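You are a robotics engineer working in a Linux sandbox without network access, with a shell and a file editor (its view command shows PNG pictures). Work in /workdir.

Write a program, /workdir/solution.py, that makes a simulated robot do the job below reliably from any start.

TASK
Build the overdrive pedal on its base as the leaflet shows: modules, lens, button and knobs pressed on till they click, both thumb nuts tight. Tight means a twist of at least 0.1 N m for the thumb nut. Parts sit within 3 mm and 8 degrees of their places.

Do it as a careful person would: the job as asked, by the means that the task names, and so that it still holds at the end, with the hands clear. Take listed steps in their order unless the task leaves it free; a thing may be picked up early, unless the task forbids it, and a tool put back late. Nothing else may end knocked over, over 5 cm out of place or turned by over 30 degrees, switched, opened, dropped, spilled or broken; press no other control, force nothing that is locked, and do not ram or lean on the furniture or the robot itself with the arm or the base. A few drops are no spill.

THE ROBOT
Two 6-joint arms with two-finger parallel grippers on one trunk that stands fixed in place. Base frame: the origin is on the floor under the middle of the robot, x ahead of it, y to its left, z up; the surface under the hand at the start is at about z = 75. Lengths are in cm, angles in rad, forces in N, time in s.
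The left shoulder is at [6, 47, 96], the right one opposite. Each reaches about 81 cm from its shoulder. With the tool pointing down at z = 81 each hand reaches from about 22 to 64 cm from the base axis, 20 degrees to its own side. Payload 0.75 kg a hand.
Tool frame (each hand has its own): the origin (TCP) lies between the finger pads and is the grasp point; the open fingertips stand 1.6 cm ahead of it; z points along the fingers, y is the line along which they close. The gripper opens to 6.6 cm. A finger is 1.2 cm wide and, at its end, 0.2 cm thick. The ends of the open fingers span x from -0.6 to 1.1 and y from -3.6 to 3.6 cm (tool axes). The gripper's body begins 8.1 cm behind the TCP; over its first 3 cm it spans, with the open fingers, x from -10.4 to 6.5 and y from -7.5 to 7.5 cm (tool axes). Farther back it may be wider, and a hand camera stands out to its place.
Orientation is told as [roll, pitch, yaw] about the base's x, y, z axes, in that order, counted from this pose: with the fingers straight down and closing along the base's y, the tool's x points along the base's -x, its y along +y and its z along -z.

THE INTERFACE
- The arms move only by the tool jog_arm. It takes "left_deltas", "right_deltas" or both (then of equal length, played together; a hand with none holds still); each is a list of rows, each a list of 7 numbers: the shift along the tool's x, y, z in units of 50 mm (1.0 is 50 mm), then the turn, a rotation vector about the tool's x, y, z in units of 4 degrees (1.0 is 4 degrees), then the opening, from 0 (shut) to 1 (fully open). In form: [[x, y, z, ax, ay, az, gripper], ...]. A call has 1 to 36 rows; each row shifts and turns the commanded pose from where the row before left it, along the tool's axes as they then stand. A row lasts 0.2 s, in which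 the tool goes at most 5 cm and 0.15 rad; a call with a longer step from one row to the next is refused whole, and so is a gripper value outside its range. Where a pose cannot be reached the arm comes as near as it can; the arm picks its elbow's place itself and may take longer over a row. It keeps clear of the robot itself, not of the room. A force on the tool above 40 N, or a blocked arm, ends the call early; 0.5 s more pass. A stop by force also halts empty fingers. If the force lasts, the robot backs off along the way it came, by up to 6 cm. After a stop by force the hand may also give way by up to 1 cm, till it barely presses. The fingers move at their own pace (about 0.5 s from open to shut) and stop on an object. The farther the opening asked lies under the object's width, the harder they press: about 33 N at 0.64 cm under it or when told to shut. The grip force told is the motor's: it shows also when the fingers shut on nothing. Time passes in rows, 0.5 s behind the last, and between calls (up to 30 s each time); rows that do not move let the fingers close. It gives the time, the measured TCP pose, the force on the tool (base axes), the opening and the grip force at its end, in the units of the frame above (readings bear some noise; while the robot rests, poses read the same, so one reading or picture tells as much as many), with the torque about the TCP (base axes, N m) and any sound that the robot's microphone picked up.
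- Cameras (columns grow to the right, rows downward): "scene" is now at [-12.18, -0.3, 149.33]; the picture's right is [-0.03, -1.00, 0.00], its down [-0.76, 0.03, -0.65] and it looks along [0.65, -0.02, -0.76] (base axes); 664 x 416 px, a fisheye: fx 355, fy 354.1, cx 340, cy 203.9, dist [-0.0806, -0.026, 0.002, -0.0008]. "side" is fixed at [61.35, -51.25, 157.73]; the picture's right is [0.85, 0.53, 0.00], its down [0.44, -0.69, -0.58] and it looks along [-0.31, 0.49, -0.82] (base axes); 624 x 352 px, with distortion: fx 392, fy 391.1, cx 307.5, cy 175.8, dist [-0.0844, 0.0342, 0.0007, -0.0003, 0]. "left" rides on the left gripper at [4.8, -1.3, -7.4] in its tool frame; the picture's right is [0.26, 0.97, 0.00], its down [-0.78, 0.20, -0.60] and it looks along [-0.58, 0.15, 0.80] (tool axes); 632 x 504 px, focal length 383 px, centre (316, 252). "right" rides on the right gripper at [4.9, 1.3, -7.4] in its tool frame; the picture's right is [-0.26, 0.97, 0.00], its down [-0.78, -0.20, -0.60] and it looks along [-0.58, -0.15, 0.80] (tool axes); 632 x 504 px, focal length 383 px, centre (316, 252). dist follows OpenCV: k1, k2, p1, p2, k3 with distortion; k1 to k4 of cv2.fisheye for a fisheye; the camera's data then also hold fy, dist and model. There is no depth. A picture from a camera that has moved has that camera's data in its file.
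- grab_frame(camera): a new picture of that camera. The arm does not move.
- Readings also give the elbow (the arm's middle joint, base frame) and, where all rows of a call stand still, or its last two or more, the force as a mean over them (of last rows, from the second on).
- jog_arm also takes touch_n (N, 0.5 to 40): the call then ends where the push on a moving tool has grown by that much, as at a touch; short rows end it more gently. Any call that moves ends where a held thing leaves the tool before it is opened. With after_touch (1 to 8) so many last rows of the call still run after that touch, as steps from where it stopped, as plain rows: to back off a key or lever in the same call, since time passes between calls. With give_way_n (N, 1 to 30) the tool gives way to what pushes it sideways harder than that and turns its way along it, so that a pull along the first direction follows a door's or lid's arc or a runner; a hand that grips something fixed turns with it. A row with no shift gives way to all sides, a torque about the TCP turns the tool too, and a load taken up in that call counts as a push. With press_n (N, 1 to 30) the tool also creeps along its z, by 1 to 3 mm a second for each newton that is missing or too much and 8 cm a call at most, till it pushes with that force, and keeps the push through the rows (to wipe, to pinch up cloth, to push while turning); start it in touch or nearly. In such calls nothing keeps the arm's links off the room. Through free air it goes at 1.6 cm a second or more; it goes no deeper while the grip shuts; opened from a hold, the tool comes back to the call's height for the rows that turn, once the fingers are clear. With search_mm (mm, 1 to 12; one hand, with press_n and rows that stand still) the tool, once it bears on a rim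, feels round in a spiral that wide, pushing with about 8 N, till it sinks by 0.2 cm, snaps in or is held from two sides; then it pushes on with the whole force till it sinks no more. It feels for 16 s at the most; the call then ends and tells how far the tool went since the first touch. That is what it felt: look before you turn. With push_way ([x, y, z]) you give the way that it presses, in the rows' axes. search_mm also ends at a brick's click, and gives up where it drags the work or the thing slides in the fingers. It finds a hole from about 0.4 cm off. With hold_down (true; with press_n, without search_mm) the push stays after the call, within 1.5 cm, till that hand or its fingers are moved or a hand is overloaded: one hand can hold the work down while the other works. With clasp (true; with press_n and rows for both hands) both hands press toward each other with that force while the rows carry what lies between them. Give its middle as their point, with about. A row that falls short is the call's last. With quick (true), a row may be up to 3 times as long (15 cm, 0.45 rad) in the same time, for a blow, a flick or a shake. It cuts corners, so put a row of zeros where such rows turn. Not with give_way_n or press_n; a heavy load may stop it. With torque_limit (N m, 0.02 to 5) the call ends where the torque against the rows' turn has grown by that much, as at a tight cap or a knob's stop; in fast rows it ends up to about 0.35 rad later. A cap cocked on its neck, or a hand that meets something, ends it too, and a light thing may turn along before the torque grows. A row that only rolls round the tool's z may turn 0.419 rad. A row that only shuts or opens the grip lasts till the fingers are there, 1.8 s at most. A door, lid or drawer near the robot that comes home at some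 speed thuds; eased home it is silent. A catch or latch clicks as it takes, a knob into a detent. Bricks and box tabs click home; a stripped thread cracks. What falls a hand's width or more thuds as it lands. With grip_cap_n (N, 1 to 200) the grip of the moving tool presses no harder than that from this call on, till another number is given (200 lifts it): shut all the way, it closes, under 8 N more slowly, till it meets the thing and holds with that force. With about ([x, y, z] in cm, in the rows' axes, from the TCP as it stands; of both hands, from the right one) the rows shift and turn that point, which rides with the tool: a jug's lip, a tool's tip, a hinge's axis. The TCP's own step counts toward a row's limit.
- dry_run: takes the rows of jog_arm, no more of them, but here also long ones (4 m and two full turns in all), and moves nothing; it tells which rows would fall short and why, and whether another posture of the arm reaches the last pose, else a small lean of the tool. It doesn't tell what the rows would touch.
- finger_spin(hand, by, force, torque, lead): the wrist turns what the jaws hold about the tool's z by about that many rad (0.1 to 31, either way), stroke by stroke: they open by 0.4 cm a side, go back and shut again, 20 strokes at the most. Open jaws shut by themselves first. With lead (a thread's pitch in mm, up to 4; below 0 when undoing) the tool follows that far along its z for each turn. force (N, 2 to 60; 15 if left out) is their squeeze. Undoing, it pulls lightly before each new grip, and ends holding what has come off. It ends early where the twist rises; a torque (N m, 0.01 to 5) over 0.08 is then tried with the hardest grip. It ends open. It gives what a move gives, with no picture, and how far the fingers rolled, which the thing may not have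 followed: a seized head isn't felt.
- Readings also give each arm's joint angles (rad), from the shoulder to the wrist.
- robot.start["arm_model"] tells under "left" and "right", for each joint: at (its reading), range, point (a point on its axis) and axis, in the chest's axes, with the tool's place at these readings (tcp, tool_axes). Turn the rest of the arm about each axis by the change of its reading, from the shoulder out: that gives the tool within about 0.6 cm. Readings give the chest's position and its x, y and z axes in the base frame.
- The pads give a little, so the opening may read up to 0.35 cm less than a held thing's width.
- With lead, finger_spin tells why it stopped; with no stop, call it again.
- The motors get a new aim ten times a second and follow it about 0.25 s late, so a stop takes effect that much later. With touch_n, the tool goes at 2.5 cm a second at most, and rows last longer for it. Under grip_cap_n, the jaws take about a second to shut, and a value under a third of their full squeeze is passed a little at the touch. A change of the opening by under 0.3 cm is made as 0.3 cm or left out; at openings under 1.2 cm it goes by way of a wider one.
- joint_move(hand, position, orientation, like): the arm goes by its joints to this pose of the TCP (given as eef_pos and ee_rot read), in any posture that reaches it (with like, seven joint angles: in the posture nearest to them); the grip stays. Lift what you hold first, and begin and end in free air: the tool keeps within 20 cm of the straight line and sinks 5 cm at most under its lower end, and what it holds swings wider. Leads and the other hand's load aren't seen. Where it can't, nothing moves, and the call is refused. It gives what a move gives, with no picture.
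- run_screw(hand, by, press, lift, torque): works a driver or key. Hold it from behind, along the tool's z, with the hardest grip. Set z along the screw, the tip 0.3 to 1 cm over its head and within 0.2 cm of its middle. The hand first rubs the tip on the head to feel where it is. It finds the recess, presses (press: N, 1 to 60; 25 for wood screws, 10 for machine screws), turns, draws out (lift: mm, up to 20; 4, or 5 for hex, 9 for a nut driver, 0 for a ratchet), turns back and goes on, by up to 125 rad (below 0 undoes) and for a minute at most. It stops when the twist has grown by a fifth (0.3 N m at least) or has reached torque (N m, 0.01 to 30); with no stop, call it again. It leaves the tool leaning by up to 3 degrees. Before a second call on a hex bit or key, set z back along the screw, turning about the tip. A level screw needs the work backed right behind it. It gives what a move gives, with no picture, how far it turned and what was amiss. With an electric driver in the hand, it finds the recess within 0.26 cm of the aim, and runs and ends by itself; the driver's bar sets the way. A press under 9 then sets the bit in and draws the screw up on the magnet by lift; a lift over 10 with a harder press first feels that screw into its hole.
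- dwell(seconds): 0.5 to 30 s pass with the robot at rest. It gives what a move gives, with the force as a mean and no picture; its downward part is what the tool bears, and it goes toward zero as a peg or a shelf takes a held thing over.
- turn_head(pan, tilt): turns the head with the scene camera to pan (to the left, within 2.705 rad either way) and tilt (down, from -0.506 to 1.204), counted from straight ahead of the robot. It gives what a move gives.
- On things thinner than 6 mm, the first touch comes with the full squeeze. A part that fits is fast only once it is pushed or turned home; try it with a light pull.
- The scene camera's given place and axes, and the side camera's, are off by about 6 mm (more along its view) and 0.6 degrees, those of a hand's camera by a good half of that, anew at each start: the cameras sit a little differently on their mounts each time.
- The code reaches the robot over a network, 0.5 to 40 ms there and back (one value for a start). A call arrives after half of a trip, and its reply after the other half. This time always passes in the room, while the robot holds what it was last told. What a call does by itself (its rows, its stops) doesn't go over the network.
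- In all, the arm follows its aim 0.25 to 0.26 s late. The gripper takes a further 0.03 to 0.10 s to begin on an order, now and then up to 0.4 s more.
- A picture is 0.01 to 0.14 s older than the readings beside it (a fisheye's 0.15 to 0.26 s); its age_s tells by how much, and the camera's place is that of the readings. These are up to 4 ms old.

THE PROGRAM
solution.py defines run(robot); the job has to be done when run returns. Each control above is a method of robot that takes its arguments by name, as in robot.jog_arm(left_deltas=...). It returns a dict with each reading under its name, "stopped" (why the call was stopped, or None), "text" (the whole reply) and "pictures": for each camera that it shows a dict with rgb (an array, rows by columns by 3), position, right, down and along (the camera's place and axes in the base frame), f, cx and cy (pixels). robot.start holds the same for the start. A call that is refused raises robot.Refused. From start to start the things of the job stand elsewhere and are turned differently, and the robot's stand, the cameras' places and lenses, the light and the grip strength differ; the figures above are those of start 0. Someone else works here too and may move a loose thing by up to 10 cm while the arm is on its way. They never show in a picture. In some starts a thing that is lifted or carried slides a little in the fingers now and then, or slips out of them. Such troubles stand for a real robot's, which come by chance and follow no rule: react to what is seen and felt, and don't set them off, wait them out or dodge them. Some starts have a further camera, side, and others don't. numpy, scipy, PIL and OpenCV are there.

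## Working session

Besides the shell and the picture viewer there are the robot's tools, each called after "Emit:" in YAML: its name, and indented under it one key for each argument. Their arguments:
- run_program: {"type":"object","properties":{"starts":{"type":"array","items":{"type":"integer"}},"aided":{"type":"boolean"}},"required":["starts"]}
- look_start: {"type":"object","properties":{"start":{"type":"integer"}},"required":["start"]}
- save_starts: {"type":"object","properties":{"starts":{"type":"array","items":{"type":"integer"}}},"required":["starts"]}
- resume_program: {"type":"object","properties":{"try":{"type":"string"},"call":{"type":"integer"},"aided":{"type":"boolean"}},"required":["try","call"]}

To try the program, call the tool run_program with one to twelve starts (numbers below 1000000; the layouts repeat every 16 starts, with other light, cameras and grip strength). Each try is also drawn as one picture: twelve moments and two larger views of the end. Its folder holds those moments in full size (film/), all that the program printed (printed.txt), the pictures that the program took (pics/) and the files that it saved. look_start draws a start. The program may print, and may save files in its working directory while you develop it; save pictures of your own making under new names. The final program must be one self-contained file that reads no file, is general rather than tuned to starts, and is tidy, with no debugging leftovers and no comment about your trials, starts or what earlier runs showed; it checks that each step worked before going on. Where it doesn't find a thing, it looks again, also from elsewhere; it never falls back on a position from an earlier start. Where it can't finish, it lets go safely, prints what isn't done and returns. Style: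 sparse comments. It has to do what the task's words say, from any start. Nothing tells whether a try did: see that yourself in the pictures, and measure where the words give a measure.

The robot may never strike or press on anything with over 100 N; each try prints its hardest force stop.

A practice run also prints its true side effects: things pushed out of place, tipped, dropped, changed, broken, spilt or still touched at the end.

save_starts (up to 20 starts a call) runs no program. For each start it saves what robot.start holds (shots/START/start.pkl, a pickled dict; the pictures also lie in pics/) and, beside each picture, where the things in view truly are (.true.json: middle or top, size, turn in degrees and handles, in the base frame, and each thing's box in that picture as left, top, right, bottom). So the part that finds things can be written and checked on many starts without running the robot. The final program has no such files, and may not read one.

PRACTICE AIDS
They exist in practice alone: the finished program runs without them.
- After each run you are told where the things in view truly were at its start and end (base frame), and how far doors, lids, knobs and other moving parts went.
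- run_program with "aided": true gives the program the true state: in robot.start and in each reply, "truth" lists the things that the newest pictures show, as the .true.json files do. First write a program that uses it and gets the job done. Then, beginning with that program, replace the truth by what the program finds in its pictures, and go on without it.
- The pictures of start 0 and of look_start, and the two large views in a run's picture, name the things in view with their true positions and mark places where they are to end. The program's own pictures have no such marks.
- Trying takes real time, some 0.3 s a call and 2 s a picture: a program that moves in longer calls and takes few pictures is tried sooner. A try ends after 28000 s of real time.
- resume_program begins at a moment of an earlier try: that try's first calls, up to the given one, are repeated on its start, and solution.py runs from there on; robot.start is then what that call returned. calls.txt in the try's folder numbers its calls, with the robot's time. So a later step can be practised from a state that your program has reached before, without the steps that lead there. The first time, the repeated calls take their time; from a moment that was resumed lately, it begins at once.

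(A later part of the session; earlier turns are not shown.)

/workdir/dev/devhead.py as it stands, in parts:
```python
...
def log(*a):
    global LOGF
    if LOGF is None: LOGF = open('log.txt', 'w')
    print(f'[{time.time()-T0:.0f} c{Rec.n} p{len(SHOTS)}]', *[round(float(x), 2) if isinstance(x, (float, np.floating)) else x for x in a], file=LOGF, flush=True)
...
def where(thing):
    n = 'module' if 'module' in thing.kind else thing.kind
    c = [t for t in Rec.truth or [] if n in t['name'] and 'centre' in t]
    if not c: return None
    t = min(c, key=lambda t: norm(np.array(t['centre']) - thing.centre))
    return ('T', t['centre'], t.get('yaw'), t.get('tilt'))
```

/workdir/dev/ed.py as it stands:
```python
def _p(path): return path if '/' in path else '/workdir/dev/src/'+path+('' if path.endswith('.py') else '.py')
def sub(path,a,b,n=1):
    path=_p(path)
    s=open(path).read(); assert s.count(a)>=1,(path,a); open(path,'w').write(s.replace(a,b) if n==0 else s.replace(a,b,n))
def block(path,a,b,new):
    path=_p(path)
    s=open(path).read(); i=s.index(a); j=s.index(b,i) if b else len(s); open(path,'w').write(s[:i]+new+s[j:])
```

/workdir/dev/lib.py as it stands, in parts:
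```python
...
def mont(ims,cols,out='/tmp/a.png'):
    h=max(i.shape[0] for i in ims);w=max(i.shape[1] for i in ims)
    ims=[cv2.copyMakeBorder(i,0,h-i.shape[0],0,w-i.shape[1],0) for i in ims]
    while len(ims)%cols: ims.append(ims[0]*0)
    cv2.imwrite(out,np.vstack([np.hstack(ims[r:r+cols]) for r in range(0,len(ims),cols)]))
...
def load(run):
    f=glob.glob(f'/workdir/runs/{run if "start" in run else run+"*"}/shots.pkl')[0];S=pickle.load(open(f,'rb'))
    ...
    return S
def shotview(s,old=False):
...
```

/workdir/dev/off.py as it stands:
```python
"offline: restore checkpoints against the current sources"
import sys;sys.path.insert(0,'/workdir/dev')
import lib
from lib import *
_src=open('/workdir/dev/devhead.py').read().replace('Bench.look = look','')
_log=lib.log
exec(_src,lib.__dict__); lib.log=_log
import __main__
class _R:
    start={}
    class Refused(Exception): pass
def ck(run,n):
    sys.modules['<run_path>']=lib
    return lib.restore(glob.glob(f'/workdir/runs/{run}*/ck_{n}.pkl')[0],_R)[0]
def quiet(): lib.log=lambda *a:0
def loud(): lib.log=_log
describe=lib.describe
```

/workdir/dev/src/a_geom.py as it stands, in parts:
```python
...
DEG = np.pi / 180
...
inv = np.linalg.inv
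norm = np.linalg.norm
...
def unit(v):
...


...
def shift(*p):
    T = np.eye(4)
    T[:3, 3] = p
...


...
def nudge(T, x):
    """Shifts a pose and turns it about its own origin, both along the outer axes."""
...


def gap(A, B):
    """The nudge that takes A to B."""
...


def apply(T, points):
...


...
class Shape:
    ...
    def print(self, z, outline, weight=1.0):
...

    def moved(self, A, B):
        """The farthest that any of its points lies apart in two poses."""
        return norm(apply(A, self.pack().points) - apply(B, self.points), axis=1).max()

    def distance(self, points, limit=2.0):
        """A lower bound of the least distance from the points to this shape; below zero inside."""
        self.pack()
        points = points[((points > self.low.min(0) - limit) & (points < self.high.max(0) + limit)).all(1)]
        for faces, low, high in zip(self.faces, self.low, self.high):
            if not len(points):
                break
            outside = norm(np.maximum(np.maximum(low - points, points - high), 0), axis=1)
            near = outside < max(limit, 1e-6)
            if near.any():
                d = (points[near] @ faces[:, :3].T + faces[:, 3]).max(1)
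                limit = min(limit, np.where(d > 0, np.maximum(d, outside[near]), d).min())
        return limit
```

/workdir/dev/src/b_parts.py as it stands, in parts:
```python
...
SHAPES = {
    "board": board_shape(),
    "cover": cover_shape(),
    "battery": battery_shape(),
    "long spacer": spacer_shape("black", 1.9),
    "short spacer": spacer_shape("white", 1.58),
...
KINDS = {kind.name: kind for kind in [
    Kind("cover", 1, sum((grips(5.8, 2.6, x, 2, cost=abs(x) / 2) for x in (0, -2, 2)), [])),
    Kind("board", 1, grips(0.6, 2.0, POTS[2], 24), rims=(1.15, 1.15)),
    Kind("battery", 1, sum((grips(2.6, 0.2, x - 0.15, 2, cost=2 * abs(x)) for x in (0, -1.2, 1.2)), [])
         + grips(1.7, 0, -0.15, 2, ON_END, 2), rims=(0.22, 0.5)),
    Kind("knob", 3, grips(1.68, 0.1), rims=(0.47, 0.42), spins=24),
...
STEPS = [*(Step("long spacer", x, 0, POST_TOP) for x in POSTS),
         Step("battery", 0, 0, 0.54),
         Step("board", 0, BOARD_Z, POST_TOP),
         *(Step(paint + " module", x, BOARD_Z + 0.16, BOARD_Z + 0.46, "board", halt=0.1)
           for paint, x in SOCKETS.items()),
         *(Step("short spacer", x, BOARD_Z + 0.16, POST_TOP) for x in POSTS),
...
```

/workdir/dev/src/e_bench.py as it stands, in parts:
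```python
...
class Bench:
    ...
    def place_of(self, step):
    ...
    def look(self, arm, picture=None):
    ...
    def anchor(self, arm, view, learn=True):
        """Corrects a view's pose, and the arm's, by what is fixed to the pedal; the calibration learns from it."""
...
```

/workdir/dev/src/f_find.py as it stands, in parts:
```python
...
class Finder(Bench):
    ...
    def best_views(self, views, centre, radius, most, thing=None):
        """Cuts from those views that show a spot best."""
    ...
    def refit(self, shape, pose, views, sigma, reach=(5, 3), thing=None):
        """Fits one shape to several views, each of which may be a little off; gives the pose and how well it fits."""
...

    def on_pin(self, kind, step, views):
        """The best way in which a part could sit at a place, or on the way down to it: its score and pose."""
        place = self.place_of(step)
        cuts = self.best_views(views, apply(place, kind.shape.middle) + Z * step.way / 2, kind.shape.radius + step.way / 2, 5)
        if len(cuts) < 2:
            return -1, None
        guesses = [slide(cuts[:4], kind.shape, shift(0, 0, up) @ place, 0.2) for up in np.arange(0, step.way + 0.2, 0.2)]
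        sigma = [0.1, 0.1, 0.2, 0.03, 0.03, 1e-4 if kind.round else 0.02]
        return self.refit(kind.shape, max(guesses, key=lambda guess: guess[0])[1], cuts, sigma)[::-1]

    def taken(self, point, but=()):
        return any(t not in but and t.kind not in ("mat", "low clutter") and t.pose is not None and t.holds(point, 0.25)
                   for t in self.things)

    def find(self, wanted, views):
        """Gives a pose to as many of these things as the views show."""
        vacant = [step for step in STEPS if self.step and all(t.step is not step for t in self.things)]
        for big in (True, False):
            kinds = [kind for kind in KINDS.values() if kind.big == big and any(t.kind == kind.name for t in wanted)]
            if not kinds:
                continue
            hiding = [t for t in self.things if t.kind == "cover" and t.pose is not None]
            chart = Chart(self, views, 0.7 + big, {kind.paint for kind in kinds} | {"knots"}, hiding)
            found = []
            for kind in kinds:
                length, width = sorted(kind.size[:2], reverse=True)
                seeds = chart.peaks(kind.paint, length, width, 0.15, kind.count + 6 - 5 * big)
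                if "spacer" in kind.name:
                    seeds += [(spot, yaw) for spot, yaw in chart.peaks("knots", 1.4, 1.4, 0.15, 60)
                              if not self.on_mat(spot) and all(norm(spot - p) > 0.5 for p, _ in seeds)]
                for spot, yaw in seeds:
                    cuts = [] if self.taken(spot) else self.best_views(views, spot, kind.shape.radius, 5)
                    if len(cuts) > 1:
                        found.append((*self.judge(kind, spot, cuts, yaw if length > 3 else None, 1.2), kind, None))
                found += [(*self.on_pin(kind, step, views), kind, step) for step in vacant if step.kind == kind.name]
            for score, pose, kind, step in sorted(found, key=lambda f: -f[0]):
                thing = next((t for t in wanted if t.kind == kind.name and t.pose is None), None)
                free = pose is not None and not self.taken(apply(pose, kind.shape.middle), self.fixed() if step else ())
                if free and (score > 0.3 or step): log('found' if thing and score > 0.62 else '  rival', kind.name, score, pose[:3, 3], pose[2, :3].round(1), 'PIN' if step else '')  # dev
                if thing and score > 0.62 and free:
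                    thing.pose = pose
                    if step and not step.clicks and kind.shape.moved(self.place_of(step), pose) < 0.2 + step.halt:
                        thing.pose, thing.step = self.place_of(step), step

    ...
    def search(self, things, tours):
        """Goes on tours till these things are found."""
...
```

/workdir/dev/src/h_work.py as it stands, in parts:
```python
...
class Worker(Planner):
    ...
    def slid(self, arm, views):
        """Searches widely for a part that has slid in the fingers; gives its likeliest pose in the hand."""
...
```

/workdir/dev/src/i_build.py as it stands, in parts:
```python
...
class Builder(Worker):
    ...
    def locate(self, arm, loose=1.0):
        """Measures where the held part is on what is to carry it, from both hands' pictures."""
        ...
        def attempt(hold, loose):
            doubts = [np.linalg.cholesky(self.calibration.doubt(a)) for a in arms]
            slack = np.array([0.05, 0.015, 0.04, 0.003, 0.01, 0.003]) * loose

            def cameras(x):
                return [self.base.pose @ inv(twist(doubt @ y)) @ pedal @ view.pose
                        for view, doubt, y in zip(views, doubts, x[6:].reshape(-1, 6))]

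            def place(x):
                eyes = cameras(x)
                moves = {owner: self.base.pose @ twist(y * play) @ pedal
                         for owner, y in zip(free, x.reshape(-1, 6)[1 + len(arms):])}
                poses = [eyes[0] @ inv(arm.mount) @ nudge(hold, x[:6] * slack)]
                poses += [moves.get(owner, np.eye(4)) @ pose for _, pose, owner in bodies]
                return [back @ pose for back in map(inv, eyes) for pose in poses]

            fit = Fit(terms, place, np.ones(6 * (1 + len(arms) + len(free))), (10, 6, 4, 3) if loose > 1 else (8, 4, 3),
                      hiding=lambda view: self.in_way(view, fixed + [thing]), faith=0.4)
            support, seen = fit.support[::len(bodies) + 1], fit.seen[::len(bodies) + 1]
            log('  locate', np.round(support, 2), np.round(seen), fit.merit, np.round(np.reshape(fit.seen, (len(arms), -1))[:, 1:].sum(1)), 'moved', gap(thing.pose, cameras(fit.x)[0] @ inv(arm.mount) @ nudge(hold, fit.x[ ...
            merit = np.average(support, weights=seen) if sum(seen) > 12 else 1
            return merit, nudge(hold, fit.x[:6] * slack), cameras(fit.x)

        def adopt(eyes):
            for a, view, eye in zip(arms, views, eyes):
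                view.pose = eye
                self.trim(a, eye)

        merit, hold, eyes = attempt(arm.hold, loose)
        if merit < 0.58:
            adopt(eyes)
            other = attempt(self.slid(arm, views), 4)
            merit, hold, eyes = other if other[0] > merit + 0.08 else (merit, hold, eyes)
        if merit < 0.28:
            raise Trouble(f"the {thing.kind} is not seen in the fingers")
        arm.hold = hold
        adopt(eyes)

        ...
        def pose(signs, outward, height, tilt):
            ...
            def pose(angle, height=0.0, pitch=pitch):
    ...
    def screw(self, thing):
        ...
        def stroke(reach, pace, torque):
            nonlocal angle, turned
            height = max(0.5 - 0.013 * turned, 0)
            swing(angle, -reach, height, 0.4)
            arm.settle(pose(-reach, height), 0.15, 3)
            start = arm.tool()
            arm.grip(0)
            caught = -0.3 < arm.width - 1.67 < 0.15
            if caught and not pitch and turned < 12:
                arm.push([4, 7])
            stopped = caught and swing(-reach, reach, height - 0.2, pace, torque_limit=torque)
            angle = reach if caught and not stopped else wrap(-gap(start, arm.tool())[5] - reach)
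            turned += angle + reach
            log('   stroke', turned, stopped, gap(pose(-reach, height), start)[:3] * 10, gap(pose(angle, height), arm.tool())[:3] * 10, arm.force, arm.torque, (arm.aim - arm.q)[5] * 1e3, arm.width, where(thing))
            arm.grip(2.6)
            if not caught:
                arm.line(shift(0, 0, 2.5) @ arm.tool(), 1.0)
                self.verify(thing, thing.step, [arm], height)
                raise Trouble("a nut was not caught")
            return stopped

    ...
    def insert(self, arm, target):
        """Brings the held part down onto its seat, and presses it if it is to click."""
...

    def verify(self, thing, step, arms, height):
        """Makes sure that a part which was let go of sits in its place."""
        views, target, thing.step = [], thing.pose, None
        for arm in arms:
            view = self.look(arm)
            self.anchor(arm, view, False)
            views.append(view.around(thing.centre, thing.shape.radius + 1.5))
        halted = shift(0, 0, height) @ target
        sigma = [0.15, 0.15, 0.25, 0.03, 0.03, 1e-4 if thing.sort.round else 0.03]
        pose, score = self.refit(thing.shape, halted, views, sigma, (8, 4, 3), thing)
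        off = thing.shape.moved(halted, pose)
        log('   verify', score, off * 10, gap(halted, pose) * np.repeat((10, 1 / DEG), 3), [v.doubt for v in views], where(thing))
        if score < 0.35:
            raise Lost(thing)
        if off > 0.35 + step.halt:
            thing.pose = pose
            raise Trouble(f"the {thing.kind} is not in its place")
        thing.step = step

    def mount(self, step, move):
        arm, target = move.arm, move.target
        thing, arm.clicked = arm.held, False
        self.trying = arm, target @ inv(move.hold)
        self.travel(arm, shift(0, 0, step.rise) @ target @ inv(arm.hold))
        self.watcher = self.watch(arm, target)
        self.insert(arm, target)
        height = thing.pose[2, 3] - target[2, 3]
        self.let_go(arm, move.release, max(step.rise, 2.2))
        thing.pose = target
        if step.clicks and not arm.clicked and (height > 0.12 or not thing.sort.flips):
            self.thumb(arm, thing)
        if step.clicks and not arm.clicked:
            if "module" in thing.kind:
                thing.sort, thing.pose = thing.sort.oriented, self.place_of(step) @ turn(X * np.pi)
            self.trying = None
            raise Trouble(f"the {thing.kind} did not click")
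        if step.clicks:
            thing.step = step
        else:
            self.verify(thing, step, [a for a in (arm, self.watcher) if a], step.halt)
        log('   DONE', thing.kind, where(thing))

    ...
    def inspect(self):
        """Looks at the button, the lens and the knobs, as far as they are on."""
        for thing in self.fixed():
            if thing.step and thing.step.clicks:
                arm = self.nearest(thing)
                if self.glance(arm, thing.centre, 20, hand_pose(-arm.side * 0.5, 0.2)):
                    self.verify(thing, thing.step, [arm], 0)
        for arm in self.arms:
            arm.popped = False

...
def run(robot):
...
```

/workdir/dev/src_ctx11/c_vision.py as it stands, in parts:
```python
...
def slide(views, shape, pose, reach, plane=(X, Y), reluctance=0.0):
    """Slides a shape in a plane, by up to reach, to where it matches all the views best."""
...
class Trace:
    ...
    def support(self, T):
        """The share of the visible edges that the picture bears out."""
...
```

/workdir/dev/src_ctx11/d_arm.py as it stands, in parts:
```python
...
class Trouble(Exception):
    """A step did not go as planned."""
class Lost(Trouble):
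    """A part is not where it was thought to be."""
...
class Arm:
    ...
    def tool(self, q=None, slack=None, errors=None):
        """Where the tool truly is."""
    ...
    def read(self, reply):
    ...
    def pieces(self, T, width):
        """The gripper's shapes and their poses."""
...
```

```bash
cd /workdir; grep -v "glance\| peg \|rival\|found" runs/044_start101/log.txt | sed -n '/move battery/,/CHECKPOINT 3/p' | cut -c1-220 | sed 's/  */ /g'; python dev/v.py 044_start101 3 0.8 all 103 104 105p 106p 107p 108p
```

```text
[741 c221 p94] move battery right final 0.78 (34.7,-13.1) yaw 122 pitch 9 st 43.7 -> (42.1,1.0) yaw 91 pitch 7 st 58.1 w 2.6 open 3.8 hold [ 0.53 -0. 1.31] ('T', [35.2, -13.8, 76.7], -59.0, 0)
[746 c224 p95] sight battery 0.88 [-1.38 2.83 -0.19 -0.3 -0.23 0.16] 0.05
[747 c226 p96] sight battery 0.92 [-0.25 0.01 -0.1 -0.3 -0.29 -0.26] 0.05
[750 c229 p96] at grip [-0.09 -0.1 -0.43 0.13 -0.14 0.09] [ 0.8 1.3 -0.5]
[752 c230 p96] gripped 2.48 2.6 33.0 [-0.39 -0.37 -0.48 0.08 -0.07 0.1 ]
[754 c232 p97] gauge battery 0.74 205.28 [-0.59 -0.48 0.34 -0.24 0.42 0.53] width 2.48
[763 c234 p97] watcher at [43.4 14.78 86.66] -95.0 35.0
[765 c236 p99] locate [0.75 0.48] [204. 119.] 0.69 [167. 240.] moved [ 1.16 -0.6 0.47] hold [ 0.17 -0.11 -0.18 0.12 0.15 -0.03]
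[765 c236 p99] near [ 0.68 -1.51 16.2 -0.26 -0.1 0.05] ('T', [42.7, -0.3, 79.1], -90.0, 0)
[769 c239 p101] locate [0.75 0.42] [204. 113.] 0.7 [166. 225.] moved [-1.01 0.13 -0.48] hold [ 0. 0.02 -0. 0. 0.02 -0. ]
[775 c243 p103] locate [0.74 0.47] [204. 113.] 0.69 [166. 234.] moved [ 0.5 -0.08 0.86] hold [ 0.06 0.01 -0.12 0.01 0.08 0.01]
[775 c243 p103] above [ 0.18 -1.43 -6.21 -0.58 0.34 -0.12] ('T', [42.6, -0.3, 78.1], -89.0, 7) (1, -1)
[778 c244 p103] dip [-0.18 0.05 0.9 ] [1.9 1.5 3.1]
[789 c247 p105] locate [0.76 0.44] [204. 102.] 0.7 [168. 224.] moved [-0.13 -0.45 -0.67] hold [-0.08 -0.01 0.13 0. 0.01 -0.03]
[789 c247 p105] TUCK [-0.5 0.01 -1.84 0.18 -0.34 -0.06] ('T', [42.5, -0.2, 77.9], -90.0, 0) [-3.9 -3.7 4. ]
[792 c248 p105] lower 0.04 [ 0.17 -0.02 2.93 -0.01 -0.17 -0.07] [-3.2 -3.3 1.8]
[799 c250 p105] lower 0.16 [ 0.09 -0.39 3.15 0.02 -0.2 -0.05] [1.8 2.6 1.9]
[806 c252 p105] lower 0.28 [-0.27 -1.23 2.64 -0. -0.19 -0.02] [1.3 3.1 3.2]
[811 c254 p105] lower -0.06 [ 1.07 0.86 3.29 0.02 -0.14 0. ] [-2.9 -2.9 4.4]
[818 c256 p105] lower 0.1 [-0.37 -1.09 2.87 -0.07 -0.08 -0.07] [-2.8 -3.8 4.7]
[819 c258 p107] locate [0.75 0.46] [204. 101.] 0.7 [165. 220.] moved [-0.16 0.52 0.3 ] hold [-0.1 -0.02 0.14 -0. 0.07 -0.04]
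[819 c258 p107] down [-0.52 -0.57 3.17 -0.08 -0.12 0. ] ('T', [42.5, -0.3, 77.9], -90.0, 0) [-2.8 -3.8 4.7]
[824 c262 p109] verify 0.69 1.93 [-1.01 0.62 0.59 1.28 -1.36 0.02] [0.05, 0.05] ('T', [42.5, -0.3, 77.8], -90.0, 0)
[824 c262 p109] DONE battery ('T', [42.5, -0.3, 77.8], -90.0, 0)
[824 c262 p109] CHECKPOINT 3 call 262
```

View /tmp/a.png

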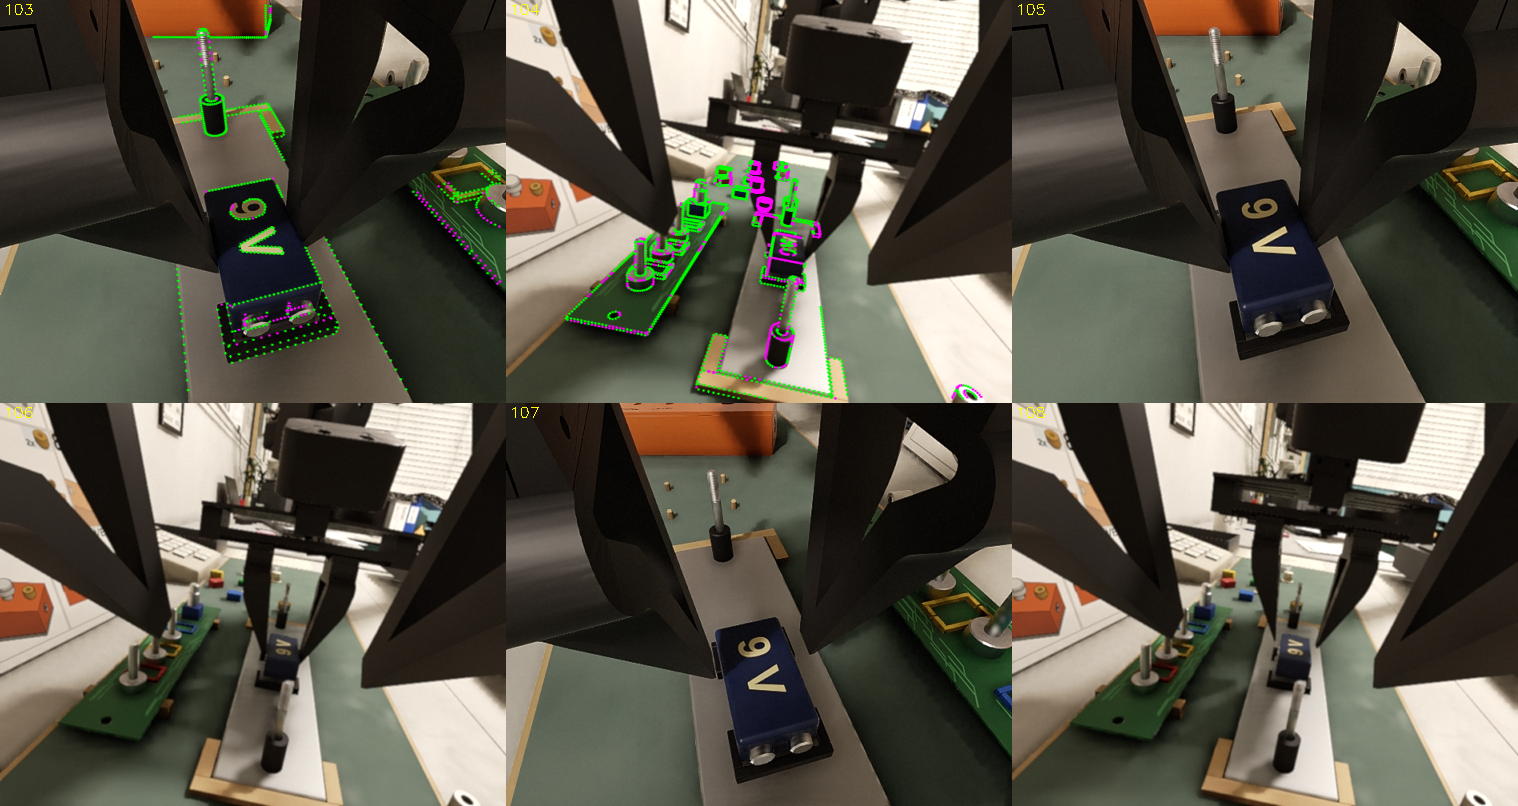

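```bash
cd /workdir; cat > /tmp/m.py <<'E'
import sys;sys.path.insert(0,'/workdir/dev')
from lib import *
import subprocess
subprocess.run('python dev/v.py 044_start101 3 2.4 230,40,450,300 96 105 105p; cp /tmp/a.png /tmp/a1.png; python dev/v.py 044_start101 3 3.3 200,60,360,240 106 106p 108; cp /tmp/a.png /tmp/a2.png',shell=True)
mont([cv2.imread('/tmp/a1.png'),cv2.imread('/tmp/a2.png')],1)
E
python /tmp/m.py;  cat runs/044_start101/printed.txt | head -5; grep "DONE\|mount" runs/044_start101/log.txt | cut -c1-200
```

```text
Trying again, as the board went missing.
Trying again, as a board was not found.
Trying again, as a board was not found.
Trying again, as a board was not found.
Trying again, as a board was not found.
[20 c12 p4] mount left [ 0.33 -0.2  -0.04  0.   -0.    0.  ] [0.75 0.85 0.79 0.91 0.83 0.87] [-0.06 -0.15]
[79 c42 p17] mount right [-0.03  0.06 -0.38  0.    0.   -0.  ] [0.8  0.86 0.78 0.89 0.81 0.91] [-0.07 -0.15]
[635 c179 p79]    DONE long spacer ('T', [42.6, 9.5, 77.3], 29.0, 0)
[739 c219 p94]    DONE long spacer ('T', [42.7, -9.4, 77.3], 174.0, 0)
[824 c262 p109]    DONE battery ('T', [42.5, -0.3, 77.8], -90.0, 0)
```

View /tmp/a.png

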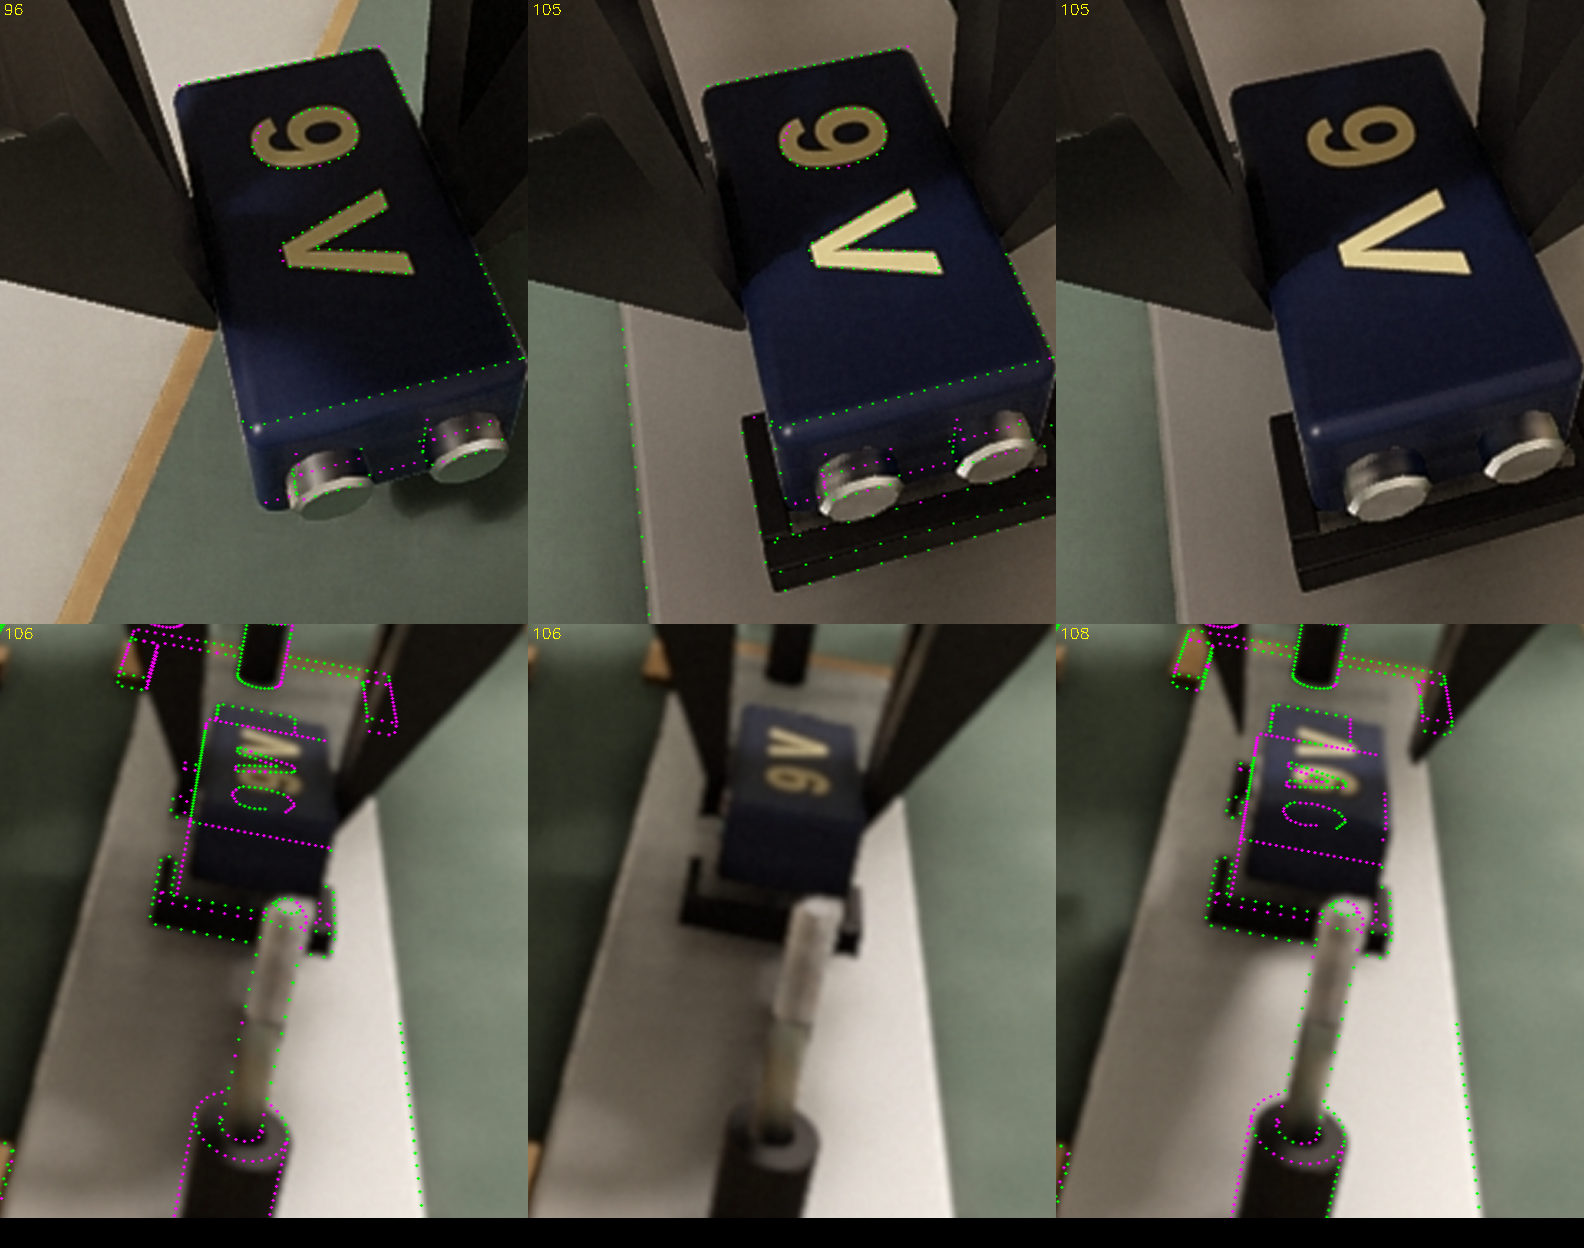

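```bash
cd /workdir; cat > /tmp/s.py <<'E'
import glob,re,collections,numpy as np
D=collections.defaultdict(list);bad=[]
for f in sorted(glob.glob('/workdir/runs/04[0-4]*/log.txt')):
    kind=None;cur=[]
    for l in open(f):
        m=re.search(r'move (.*?) (left|right) final',l)
        if m: kind=m.group(1);cur=[];pk=0
        if 'PECK' in l or 'TUCK' in l: pk+=1
        m=re.search(r'p(\d+)\]\s+locate \[(.*?)\] \[(.*?)\]',l)
        if m: cur.append((int(m.group(1)),np.array(m.group(2).split(),float),np.array(m.group(3).split(),float)))
        if ('DONE' in l or 'TROUBLE' in l) and cur:
            if len(cur[0][1])>1:
                s=np.mean([c[1] for c in cur],0);n=np.mean([c[2] for c in cur],0)
                D[kind.split()[-1] if 'module' in kind else kind].append((*s,*n,pk))
                if n[1]>20 and s[1]<0.5: bad.append((f.split('/')[3],kind,cur[0][0],s.round(2),n.round(),pk))
            else: D['alone '+kind].append((cur[0][1][0],0,cur[0][2][0],0,pk))
            cur=[]
for k,v in D.items():
    v=np.array(v);print(k,len(v),'own',np.percentile(v[:,0],[2,10,50]).round(2),'watch',np.percentile(v[:,1],[2,10,50]).round(2),'seen',np.percentile(v[:,3],[2,10,50]).round(),'pecks',np.percentile(v[:,4],[50,90,100]))
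for b in bad: print(b)
E
python /tmp/s.py
```

```text
long spacer 122 own [0.56 0.6  0.7 ] watch [0.01 0.13 0.45] seen [0. 1. 5.] pecks [ 1.  3. 14.]
battery 57 own [0.62 0.65 0.72] watch [0.52 0.63 0.73] seen [ 38.  83. 109.] pecks [1. 1. 1.]
board 49 own [0.69 0.73 0.79] watch [0.68 0.7  0.78] seen [359. 390. 432.] pecks [1. 2. 3.]
module 209 own [0.6  0.67 0.74] watch [0.33 0.39 0.5 ] seen [5. 6. 9.] pecks [1. 1. 8.]
short spacer 94 own [0.65 0.67 0.73] watch [0.26 0.39 0.61] seen [3. 4. 8.] pecks [1. 2. 6.]
cover 44 own [0.83 0.84 0.89] watch [0.8  0.84 0.88] seen [205. 211. 224.] pecks [1. 1. 2.]
nut 92 own [0.63 0.67 0.74] watch [0.25 0.38 0.56] seen [ 3.  9. 16.] pecks [1. 2. 8.]
button 46 own [0.67 0.72 0.82] watch [0.46 0.66 0.76] seen [14. 19. 26.] pecks [2. 3. 4.]
lens 46 own [0.6  0.62 0.69] watch [0.   0.24 0.45] seen [0. 3. 7.] pecks [2. 3. 4.]
knob 139 own [0.61 0.66 0.71] watch [0.6  0.64 0.72] seen [23. 26. 35.] pecks [ 2.  4. 14.]
alone red module 3 own [0.78 0.79 0.81] watch [0. 0. 0.] seen [0. 0. 0.] pecks [1. 1. 1.]
alone cover 2 own [0.92 0.92 0.92] watch [0. 0. 0.] seen [0. 0. 0.] pecks [1. 1. 1.]
alone long spacer 2 own [0.74 0.74 0.74] watch [0. 0. 0.] seen [0. 0. 0.] pecks [14. 14. 14.]
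('042_start67', 'button', 299, array([0.82, 0.38]), array([83., 22.]), 2)
('043_start88', 'red module', 245, array([0.56, 0.29]), array([35., 23.]), 8)
('044_start101', 'battery', 99, array([0.75, 0.45]), array([204., 110.]), 1)
```

```bash
cd /workdir; cat > dev/t_loc.py <<'E'
from off import *
import time
def setup(run,n,i,anchored=False,stepi=None):
    "state at shots i (own) and i+1 (watcher)"
    b=ck(run,n);S=load(run);b.step=STEPS[n if stepi is None else stepi];s,w=S[i],S[i+1]
    for t,(k,P) in zip(b.things,s['things']): t.pose=P
    arms={a.name:a for a in b.arms};arm,b.watcher=arms[s['arm']],arms[w['arm']];pics={}
    for a,x in ((arm,s),(b.watcher,w)):
        a.q,a.slack,a.width,a.anchored=x['q'],x['slack'],x['width'],anchored
        a.trim=x['pose']@inv(a.tool(errors=a.errors)@a.mount);a.read=(lambda a:lambda r:setattr(a.held,'pose',a.tool()@a.hold) if a.held else 0)(a)
        pics[a]=dict(rgb=np.ascontiguousarray(cv2.imread(x['file'])[...,::-1]),f=383,cx=316,cy=252)
    if s['held']:
        _,kind,arm.hold=s['held'][0]
        arm.held=min((t for t in b.things if t.kind==kind and t.pose is not None),key=lambda t:norm(t.centre-arm.tool()[:3,3]))
    b.look=lambda a:Bench.look(b,a,pics[a])
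    return b,arm,s
def err(b,arm,s):
    t=arm.held;n='module' if 'module' in t.kind else t.kind;T=s['truth']
    c=min((x for x in T if n in x['name']),key=lambda x:norm(np.array(x['centre'])-t.centre))['centre']
    real=np.array([round((b.base.pose[0,3]-2.7)/5)*5+2.7,round(b.base.pose[1,3]/5)*5,76.4])
    return ((t.centre-b.base.pose[:3,3])-(c-real))*10
if __name__=='__main__':
    for d,h in ((0,0),(.2,0),(.4,0),(-.3,0),(0,.2),(0,.4),(.2,.2)):
        b,arm,s=setup('044_start101',2,97)
        ray=unit((arm.tool()@arm.mount)[:3,3]-arm.held.centre)
        arm.trim=shift(*ray*d)@arm.trim;arm.hold=inv(arm.tool())@shift(*ray*h)@arm.tool()@arm.hold;arm.read(0)
        b.locate(arm,3);print(d,h,err(b,arm,s))
E
cd dev; python t_loc.py
```

```text
  locate [0.75 0.48] [204. 119.] 0.69 [167. 240.] moved [ 1.08 -0.7   0.  ] hold [ 0.17 -0.11 -0.18  0.12  0.15 -0.03]
0 0 [ 0.68  1.49 -2.3 ]
  locate [0.71 0.64] [208. 106.] 0.7 [169. 238.] moved [ 0.79 -1.69  1.15] hold [ 1.72  0.4  -2.74 -0.01  1.46  0.26]
0.2 0 [ 0.16 -0.61  0.5 ]
  locate [0.73 0.66] [205. 106.] 0.69 [170. 241.] moved [ 0.7  -0.05 -0.17] hold [ 0.81  0.16 -1.28 -0.03  0.63  0.21]
0.4 0 [-0.15 -0.08  0.82]
  locate [0.75 0.49] [205. 119.] 0.69 [167. 239.] moved [ 0.76 -2.26  2.27] hold [ 0.11 -0.12 -0.1   0.07  0.08 -0.13]
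-0.3 0 [ 0.69  1.61 -2.49]
  locate [0.7  0.64] [211. 105.] 0.7 [165. 235.] moved [ 0.73 -1.75  1.16] hold [ 0.96  0.22 -1.19 -0.13  1.55  0.35]
0 0.2 [ 0.1  -0.66  0.5 ]
  locate [0.69 0.64] [212. 104.] 0.7 [165. 235.] moved [ 0.91 -0.69 -0.44] hold [ 0.14  0.03  0.47 -0.21  1.6   0.4 ]
0 0.4 [ 0.06 -0.73  0.55]
  locate [0.7  0.64] [210. 105.] 0.7 [168. 238.] moved [ 0.96 -0.64 -0.45] hold [ 0.92  0.21 -1.11 -0.11  1.52  0.34]
0.2 0.2 [ 0.11 -0.68  0.54]
```

```bash
cd /workdir/dev; cat > /tmp/e.py <<'E'
from ed import *
block('f_find','    def on_pin(','    def taken(','''    def on_pin(self, step, views, thing=None):
        """The best way in which a part could sit at its place, or on the way down to it: its score and pose."""
        kind, place, guesses = KINDS[step.kind], self.place_of(step), []
        centre = apply(place, kind.shape.middle) + Z * step.way / 2
        cuts = self.best_views(views, centre, kind.shape.radius + step.way / 2, 5, thing)
        if not cuts:
            return -1, None
        for up in np.arange(0, step.way + 0.2, 0.2):
            score, pose = slide(cuts[:4], kind.shape, shift(0, 0, up) @ place, 0.3, reluctance=0.1)
            guesses.append((score - 0.1 * np.clip(up - step.halt, 0, 0.5), pose))
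        sigma = [0.15, 0.15, 0.2, 0.03, 0.03, 1e-4 if kind.round else 0.03]
        return self.refit(kind.shape, max(guesses, key=lambda guess: guess[0])[1], cuts, sigma, thing=thing)[::-1]

''')
sub('f_find','self.on_pin(kind, step, views)','self.on_pin(step, views)')
E
PYTHONPATH=. python /tmp/e.py; cat > t_ver.py <<'E'
from off import *
import re,time
quiet()
out=[]
for d in sorted(glob.glob('/workdir/runs/04[0-4]*'))[int(sys.argv[1])::2]:
    run=os.path.basename(d);S=load(run);n=0;lines=open(d+'/log.txt').read().split('\n')
    for k,l in enumerate(lines):
        m=re.search(r'CHECKPOINT (\d+)',l)
        if m: n=int(m.group(1))
        m=re.search(r'p(\d+)\]\s+verify ([\d.]+) ([\d.]+) \[.*?\] \[(.*?)\] (.*)',l)
        if not m or n>=17 or 'DONE' not in lines[k+1] and 'TROUBLE' not in lines[k+1]: continue
        p=int(m.group(1));nv=len(m.group(4).split(','))
        try: b=ck(run,n)
        except Exception as e: print(run,e);continue
        step=STEPS[n];s=S[p-1]
        for t,(kk,P) in zip(b.things,s['things']): t.pose=P
        place=b.place_of(step);thing=min((t for t in b.things if t.kind==step.kind and t.pose is not None),key=lambda t:norm(t.pose[:3,3]-place[:3,3]))
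        if norm(thing.pose[:3,3]-place[:3,3])>1: continue
        V=[]
        for x in S[p-nv:p]:
            v=shotview(x);o=b.arms[x['arm']=='left'];v.screens+=[(sh,inv(v.pose)@T,.25) for sh,T in o.pieces(*x['other'])];V.append(v)
        sc,pose=b.on_pin(step,V,thing);h=shift(0,0,step.halt)@place
        print(run,step.kind.replace(' ','_'),nv,m.group(2),m.group(3),round(sc,2),pose is not None and round(thing.shape.moved(h,pose)*10,1),pose is not None and (gap(h,pose)[:3]*10).round(1),m.group(5),flush=True)
E
(python t_ver.py 0 > /tmp/v0.txt & python t_ver.py 1 > /tmp/v1.txt; wait); cat /tmp/v0.txt /tmp/v1.txt > /tmp/v.txt; wc -l /tmp/v.txt; sort -k6 -n /tmp/v.txt | head -12; echo; sort -k7 -n -r /tmp/v.txt | head -14
```

```text
454 /tmp/v.txt
043_start81 blue_module 1 0.34 0.96 -1 False False ('T', [42.7, 4.7, 79.2], 90.0, 0)
043_start88 blue_module 1 0.34 1.3 -1 False False ('T', [42.7, 4.7, 79.2], -90.0, 0)
042_start66 board 2 0.7 1.45 0.7 1.4 [-0.   1.1  0.6] ('T', [47.7, 0.0, 80.2], -90.0, 0)
043_start82 board 2 0.71 1.0 0.71 0.9 [0.3 0.6 0.5] ('T', [47.6, 0.0, 80.2], -90.0, 0)
043_start73 nut 2 0.72 0.63 0.72 0.7 [ 0.2 -0.2 -0.5] ('T', [42.7, 5.4, 81.5], 35.0, 0)
040_start34 board 2 0.75 0.74 0.75 0.9 [-0.4 -0.6  0.1] ('T', [47.6, -0.1, 80.2], -90.0, 0)
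042_start73 board 2 0.82 1.55 0.75 1.7 [-1.1  0.1  0.7] ('T', [42.7, 15.1, 80.2], -90.0, 0)
042_start73 nut 2 0.75 1.18 0.75 1.3 [ 0.4 -1.  -0.5] ('T', [42.7, 5.5, 81.5], 57.0, 0)
043_start73 board 2 0.83 1.6 0.75 2.2 [-1.8  0.3  0.4] ('T', [42.6, 15.1, 80.2], -90.0, 0)
043_start87 battery 2 0.75 1.54 0.75 1.5 [-0.1  0.4 -1.2] ('T', [42.6, 15.1, 77.2], -90.0, 0)
040_start20 short_spacer 2 0.76 0.29 0.76 0.3 [-0.  -0.   0.3] ('T', [47.6, -4.6, 79.3], -18.0, 0)
040_start46 short_spacer 2 0.76 1.02 0.76 1.0 [-0.8  0.2  0.6] ('T', [42.6, -9.4, 79.3], 51.0, 0)

044_start96 short_spacer 2 0.27 1.15 1.02 17.1 [-0.5 -0.9 17. ] ('T', [42.7, -4.5, 80.9], -133.0, 0)
044_start101 battery 2 0.69 1.93 0.86 7.1 [-1.3 -2.8  5.6] ('T', [42.5, -0.3, 77.8], -90.0, 0)
040_start38 short_spacer 2 0.86 2.72 0.87 2.6 [-1.1 -0.7  1.7] ('T', [47.7, 19.5, 79.3], -43.0, 0)
043_start86 short_spacer 2 0.95 2.5 0.95 2.5 [-0.9 -1.2  1.9] ('T', [47.7, 19.5, 79.3], -39.0, 0)
040_start25 short_spacer 2 0.89 2.54 0.89 2.4 [-1.2 -0.9  1.8] ('T', [42.8, 24.4, 79.3], -167.0, 0)
042_start76 short_spacer 2 0.87 2.45 0.87 2.3 [-1.  -0.1  1.5] ('T', [47.7, 19.6, 79.3], -180.0, 0)
041_start55 short_spacer 2 0.81 2.27 0.81 2.3 [-1.1 -0.1  1.5] ('T', [42.7, 24.6, 79.3], 60.0, 0)
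041_start53 nut 2 0.91 2.31 0.9 2.3 [-1.3  0.4  1.8] ('T', [42.7, -9.4, 81.5], -93.0, 0)
043_start73 short_spacer 2 0.85 1.59 0.85 2.2 [-1.3 -0.8  1.5] ('T', [42.6, 24.5, 79.3], -168.0, 0)
043_start73 board 2 0.83 1.6 0.75 2.2 [-1.8  0.3  0.4] ('T', [42.6, 15.1, 80.2], -90.0, 0)
042_start70 short_spacer 2 0.89 2.29 0.89 2.2 [-1.3 -0.3  1.3] ('T', [47.6, 19.5, 79.3], -43.0, 0)
042_start55 short_spacer 2 0.8 2.26 0.81 2.2 [-0.8 -0.2  1.6] ('T', [42.7, 24.6, 79.3], 61.0, 0)
043_start89 short_spacer 2 0.84 2.01 0.84 2.1 [-1.2 -0.7  1.4] ('T', [42.7, 24.5, 79.3], -148.0, 0)
042_start66 short_spacer 2 0.8 2.09 0.81 2.1 [-0.6 -0.7  1.7] ('T', [47.6, -9.6, 79.3], -136.0, 0)
```

```bash
cd /workdir/dev; cat > /tmp/e.py <<'E'
from ed import *
sub('f_find','''    def taken(self''','''    def seated(self, step, pose):
        place = self.place_of(step)
        halted = shift(0, 0, np.clip(pose[2, 3] - place[2, 3], 0, step.halt)) @ place
        return SHAPES[step.kind].moved(halted, pose) < 0.33 + step.halt / 3

    def taken(self''')
sub('f_find','kind.shape.moved(self.place_of(step), pose) < 0.2 + step.halt','self.seated(step, pose)')
s=open('src/a_geom.py').read()
block('a_geom','    def moved(self','    def distance(self','')
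sub('f_find','''        return SHAPES[step.kind].moved(halted, pose) < 0.33 + step.halt / 3
''','''        points = SHAPES[step.kind].points
        return norm(apply(pose, points) - apply(halted, points), axis=1).max() < 0.33 + step.halt / 3
''')
block('i_build','    def verify(','    def mount(','''    def verify(self, thing, step, arms):
        """Makes sure that a part which was let go of sits in its place."""
        views, thing.step = [self.look(arm) for arm in arms], None
        for arm, view in zip(arms, views):
            self.anchor(arm, view, False)
        score, pose = self.on_pin(step, views, thing)
        log('   verify', score, pose is not None and gap(self.place_of(step), pose) * np.repeat((10, 1 / DEG), 3), [v.doubt for v in views], where(thing))
        if score < 0.55:
            raise Lost(thing)
        if not self.seated(step, pose):
            thing.pose = pose
            raise Trouble(f"the {thing.kind} is not in its place")
        thing.step = step

''')
sub('i_build','self.verify(thing, thing.step, [arm], height)','self.verify(thing, thing.step, [arm])')
sub('i_build','if a], step.halt)','if a])')
sub('i_build','self.verify(thing, thing.step, [arm], 0)','self.verify(thing, thing.step, [arm])')
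sub('i_build','''            merit = np.average(support, weights=seen) if sum(seen) > 12 else 1
            return merit, nudge(hold, fit.x[:6] * slack), cameras(fit.x)
''','''            merit = np.average(support, weights=np.minimum(seen, 60)) if sum(seen) > 12 else 1
            at_odds = seen[-1] > 15 and support[-1] < 0.58
            return merit, nudge(hold, fit.x[:6] * slack), cameras(fit.x), at_odds
''')
sub('i_build','''        merit, hold, eyes = attempt(arm.hold, loose)
        if merit < 0.58:
            adopt(eyes)
            other = attempt(self.slid(arm, views), 4)
            merit, hold, eyes = other if other[0] > merit + 0.08 else (merit, hold, eyes)
''','''        merit, hold, eyes, at_odds = attempt(arm.hold, loose)
        ray = unit(arm.hold[:3, 3] - arm.mount[:3, 3])
        for depth in (-0.3, 0.3) * at_odds:
            other = attempt(shift(*ray * depth) @ arm.hold, 3)
            merit, hold, eyes = other[:3] if other[0] > merit + 0.04 else (merit, hold, eyes)
        if merit < 0.58:
            adopt(eyes)
            other = attempt(self.slid(arm, views), 4)
            merit, hold, eyes = other[:3] if other[0] > merit + 0.08 else (merit, hold, eyes)
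''')
sub('i_build','at_odds = seen[-1] > 15 and support[-1] < 0.58','at_odds = bool(seen[-1] > 20 and support[-1] < 0.56)')
E
PYTHONPATH=. python /tmp/e.py; cat > /tmp/t.py <<'E'
from t_loc import *
for run,n,i in (('044_start101',2,97),('042_start67',12,297),('043_start88',4,243)):
    try:
        b,arm,s=setup(run,n,i);b.locate(arm,3);print(err(b,arm,s))
    except Exception as e: print(run,repr(e))
E
PYTHONPATH=. python /tmp/t.py
```

```text
Traceback (most recent call last):
  File "/tmp/t.py", line 1, in <module>
    from t_loc import *
  File "/workdir/dev/t_loc.py", line 1, in <module>
    from off import *
  File "/workdir/dev/off.py", line 3, in <module>
    import lib
  File "/workdir/dev/lib.py", line 5, in <module>
    for _f in sorted(glob.glob(_d+'/src/*.py')): exec(compile(open(_f).read(),_f,'exec'))
                                                 ~~~~^^^^^^^^^^^^^^^^^^^^^^^^^^^^^^^^^^^^
  File "/workdir/dev/src/a_geom.py", line 4, in <module>
    import cv2
ModuleNotFoundError: No module named 'cv2'
```

```bash
cd /workdir/dev; PYTHONPATH=.:$PYTHONPATH python /tmp/t.py
```

```text
  locate [0.75 0.48] [204. 119.] 0.69 [167. 240.] moved [ 1.16 -0.6   0.47] hold [ 0.17 -0.11 -0.18  0.12  0.15 -0.03]
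  locate [0.69 0.64] [211. 105.] 0.7 [165. 235.] moved [ 0.56 -2.78  3.29] hold [ 0.54  0.12 -0.36 -0.16  1.58  0.4 ]
  locate [0.75 0.49] [204. 119.] 0.69 [167. 238.] moved [ 1.24 -0.38  0.26] hold [ 1.3   0.16 -2.52  0.17 -0.08 -0.1 ]
[ 0.08 -0.69  0.53]
  locate [0.82 0.3 ] [83. 18.] 0.74 [266. 618.] moved [0.29 1.07 3.78] hold [ 0.03  0.01 -0.08  0.04  0.01  0.  ]
[-0.34  0.39  3.55]
  locate [0.6  0.43] [41. 32.] 0.3 [303. 419.] moved [ 0.27  2.55 -0.82] hold [-1.38 -0.03  1.33  0.04  0.01 -0.05]
  locate [0.51 0.41] [50. 23.] 0.29 [298. 416.] moved [-0.11 -1.5   1.8 ] hold [-0.06 -0.04 -0.1   0.05  0.04 -0.16]
  locate [0.58 0.47] [41. 32.] 0.3 [304. 416.] moved [ 0.46  3.25 -1.23] hold [-0.58  0.14 -0.3   0.06  0.05 -0.11]
  REGAUGE red module 0.24 [-0.8   0.    0.57  0.    5.73  0.  ] None
  locate [0.61 0.44] [40. 32.] 0.3 [304. 419.] moved [ 0.12  2.11 -0.77] hold [-0.76 -0.1   0.9   0.07  0.18 -0.07]
[ 0.8   3.92 -2.51]
```

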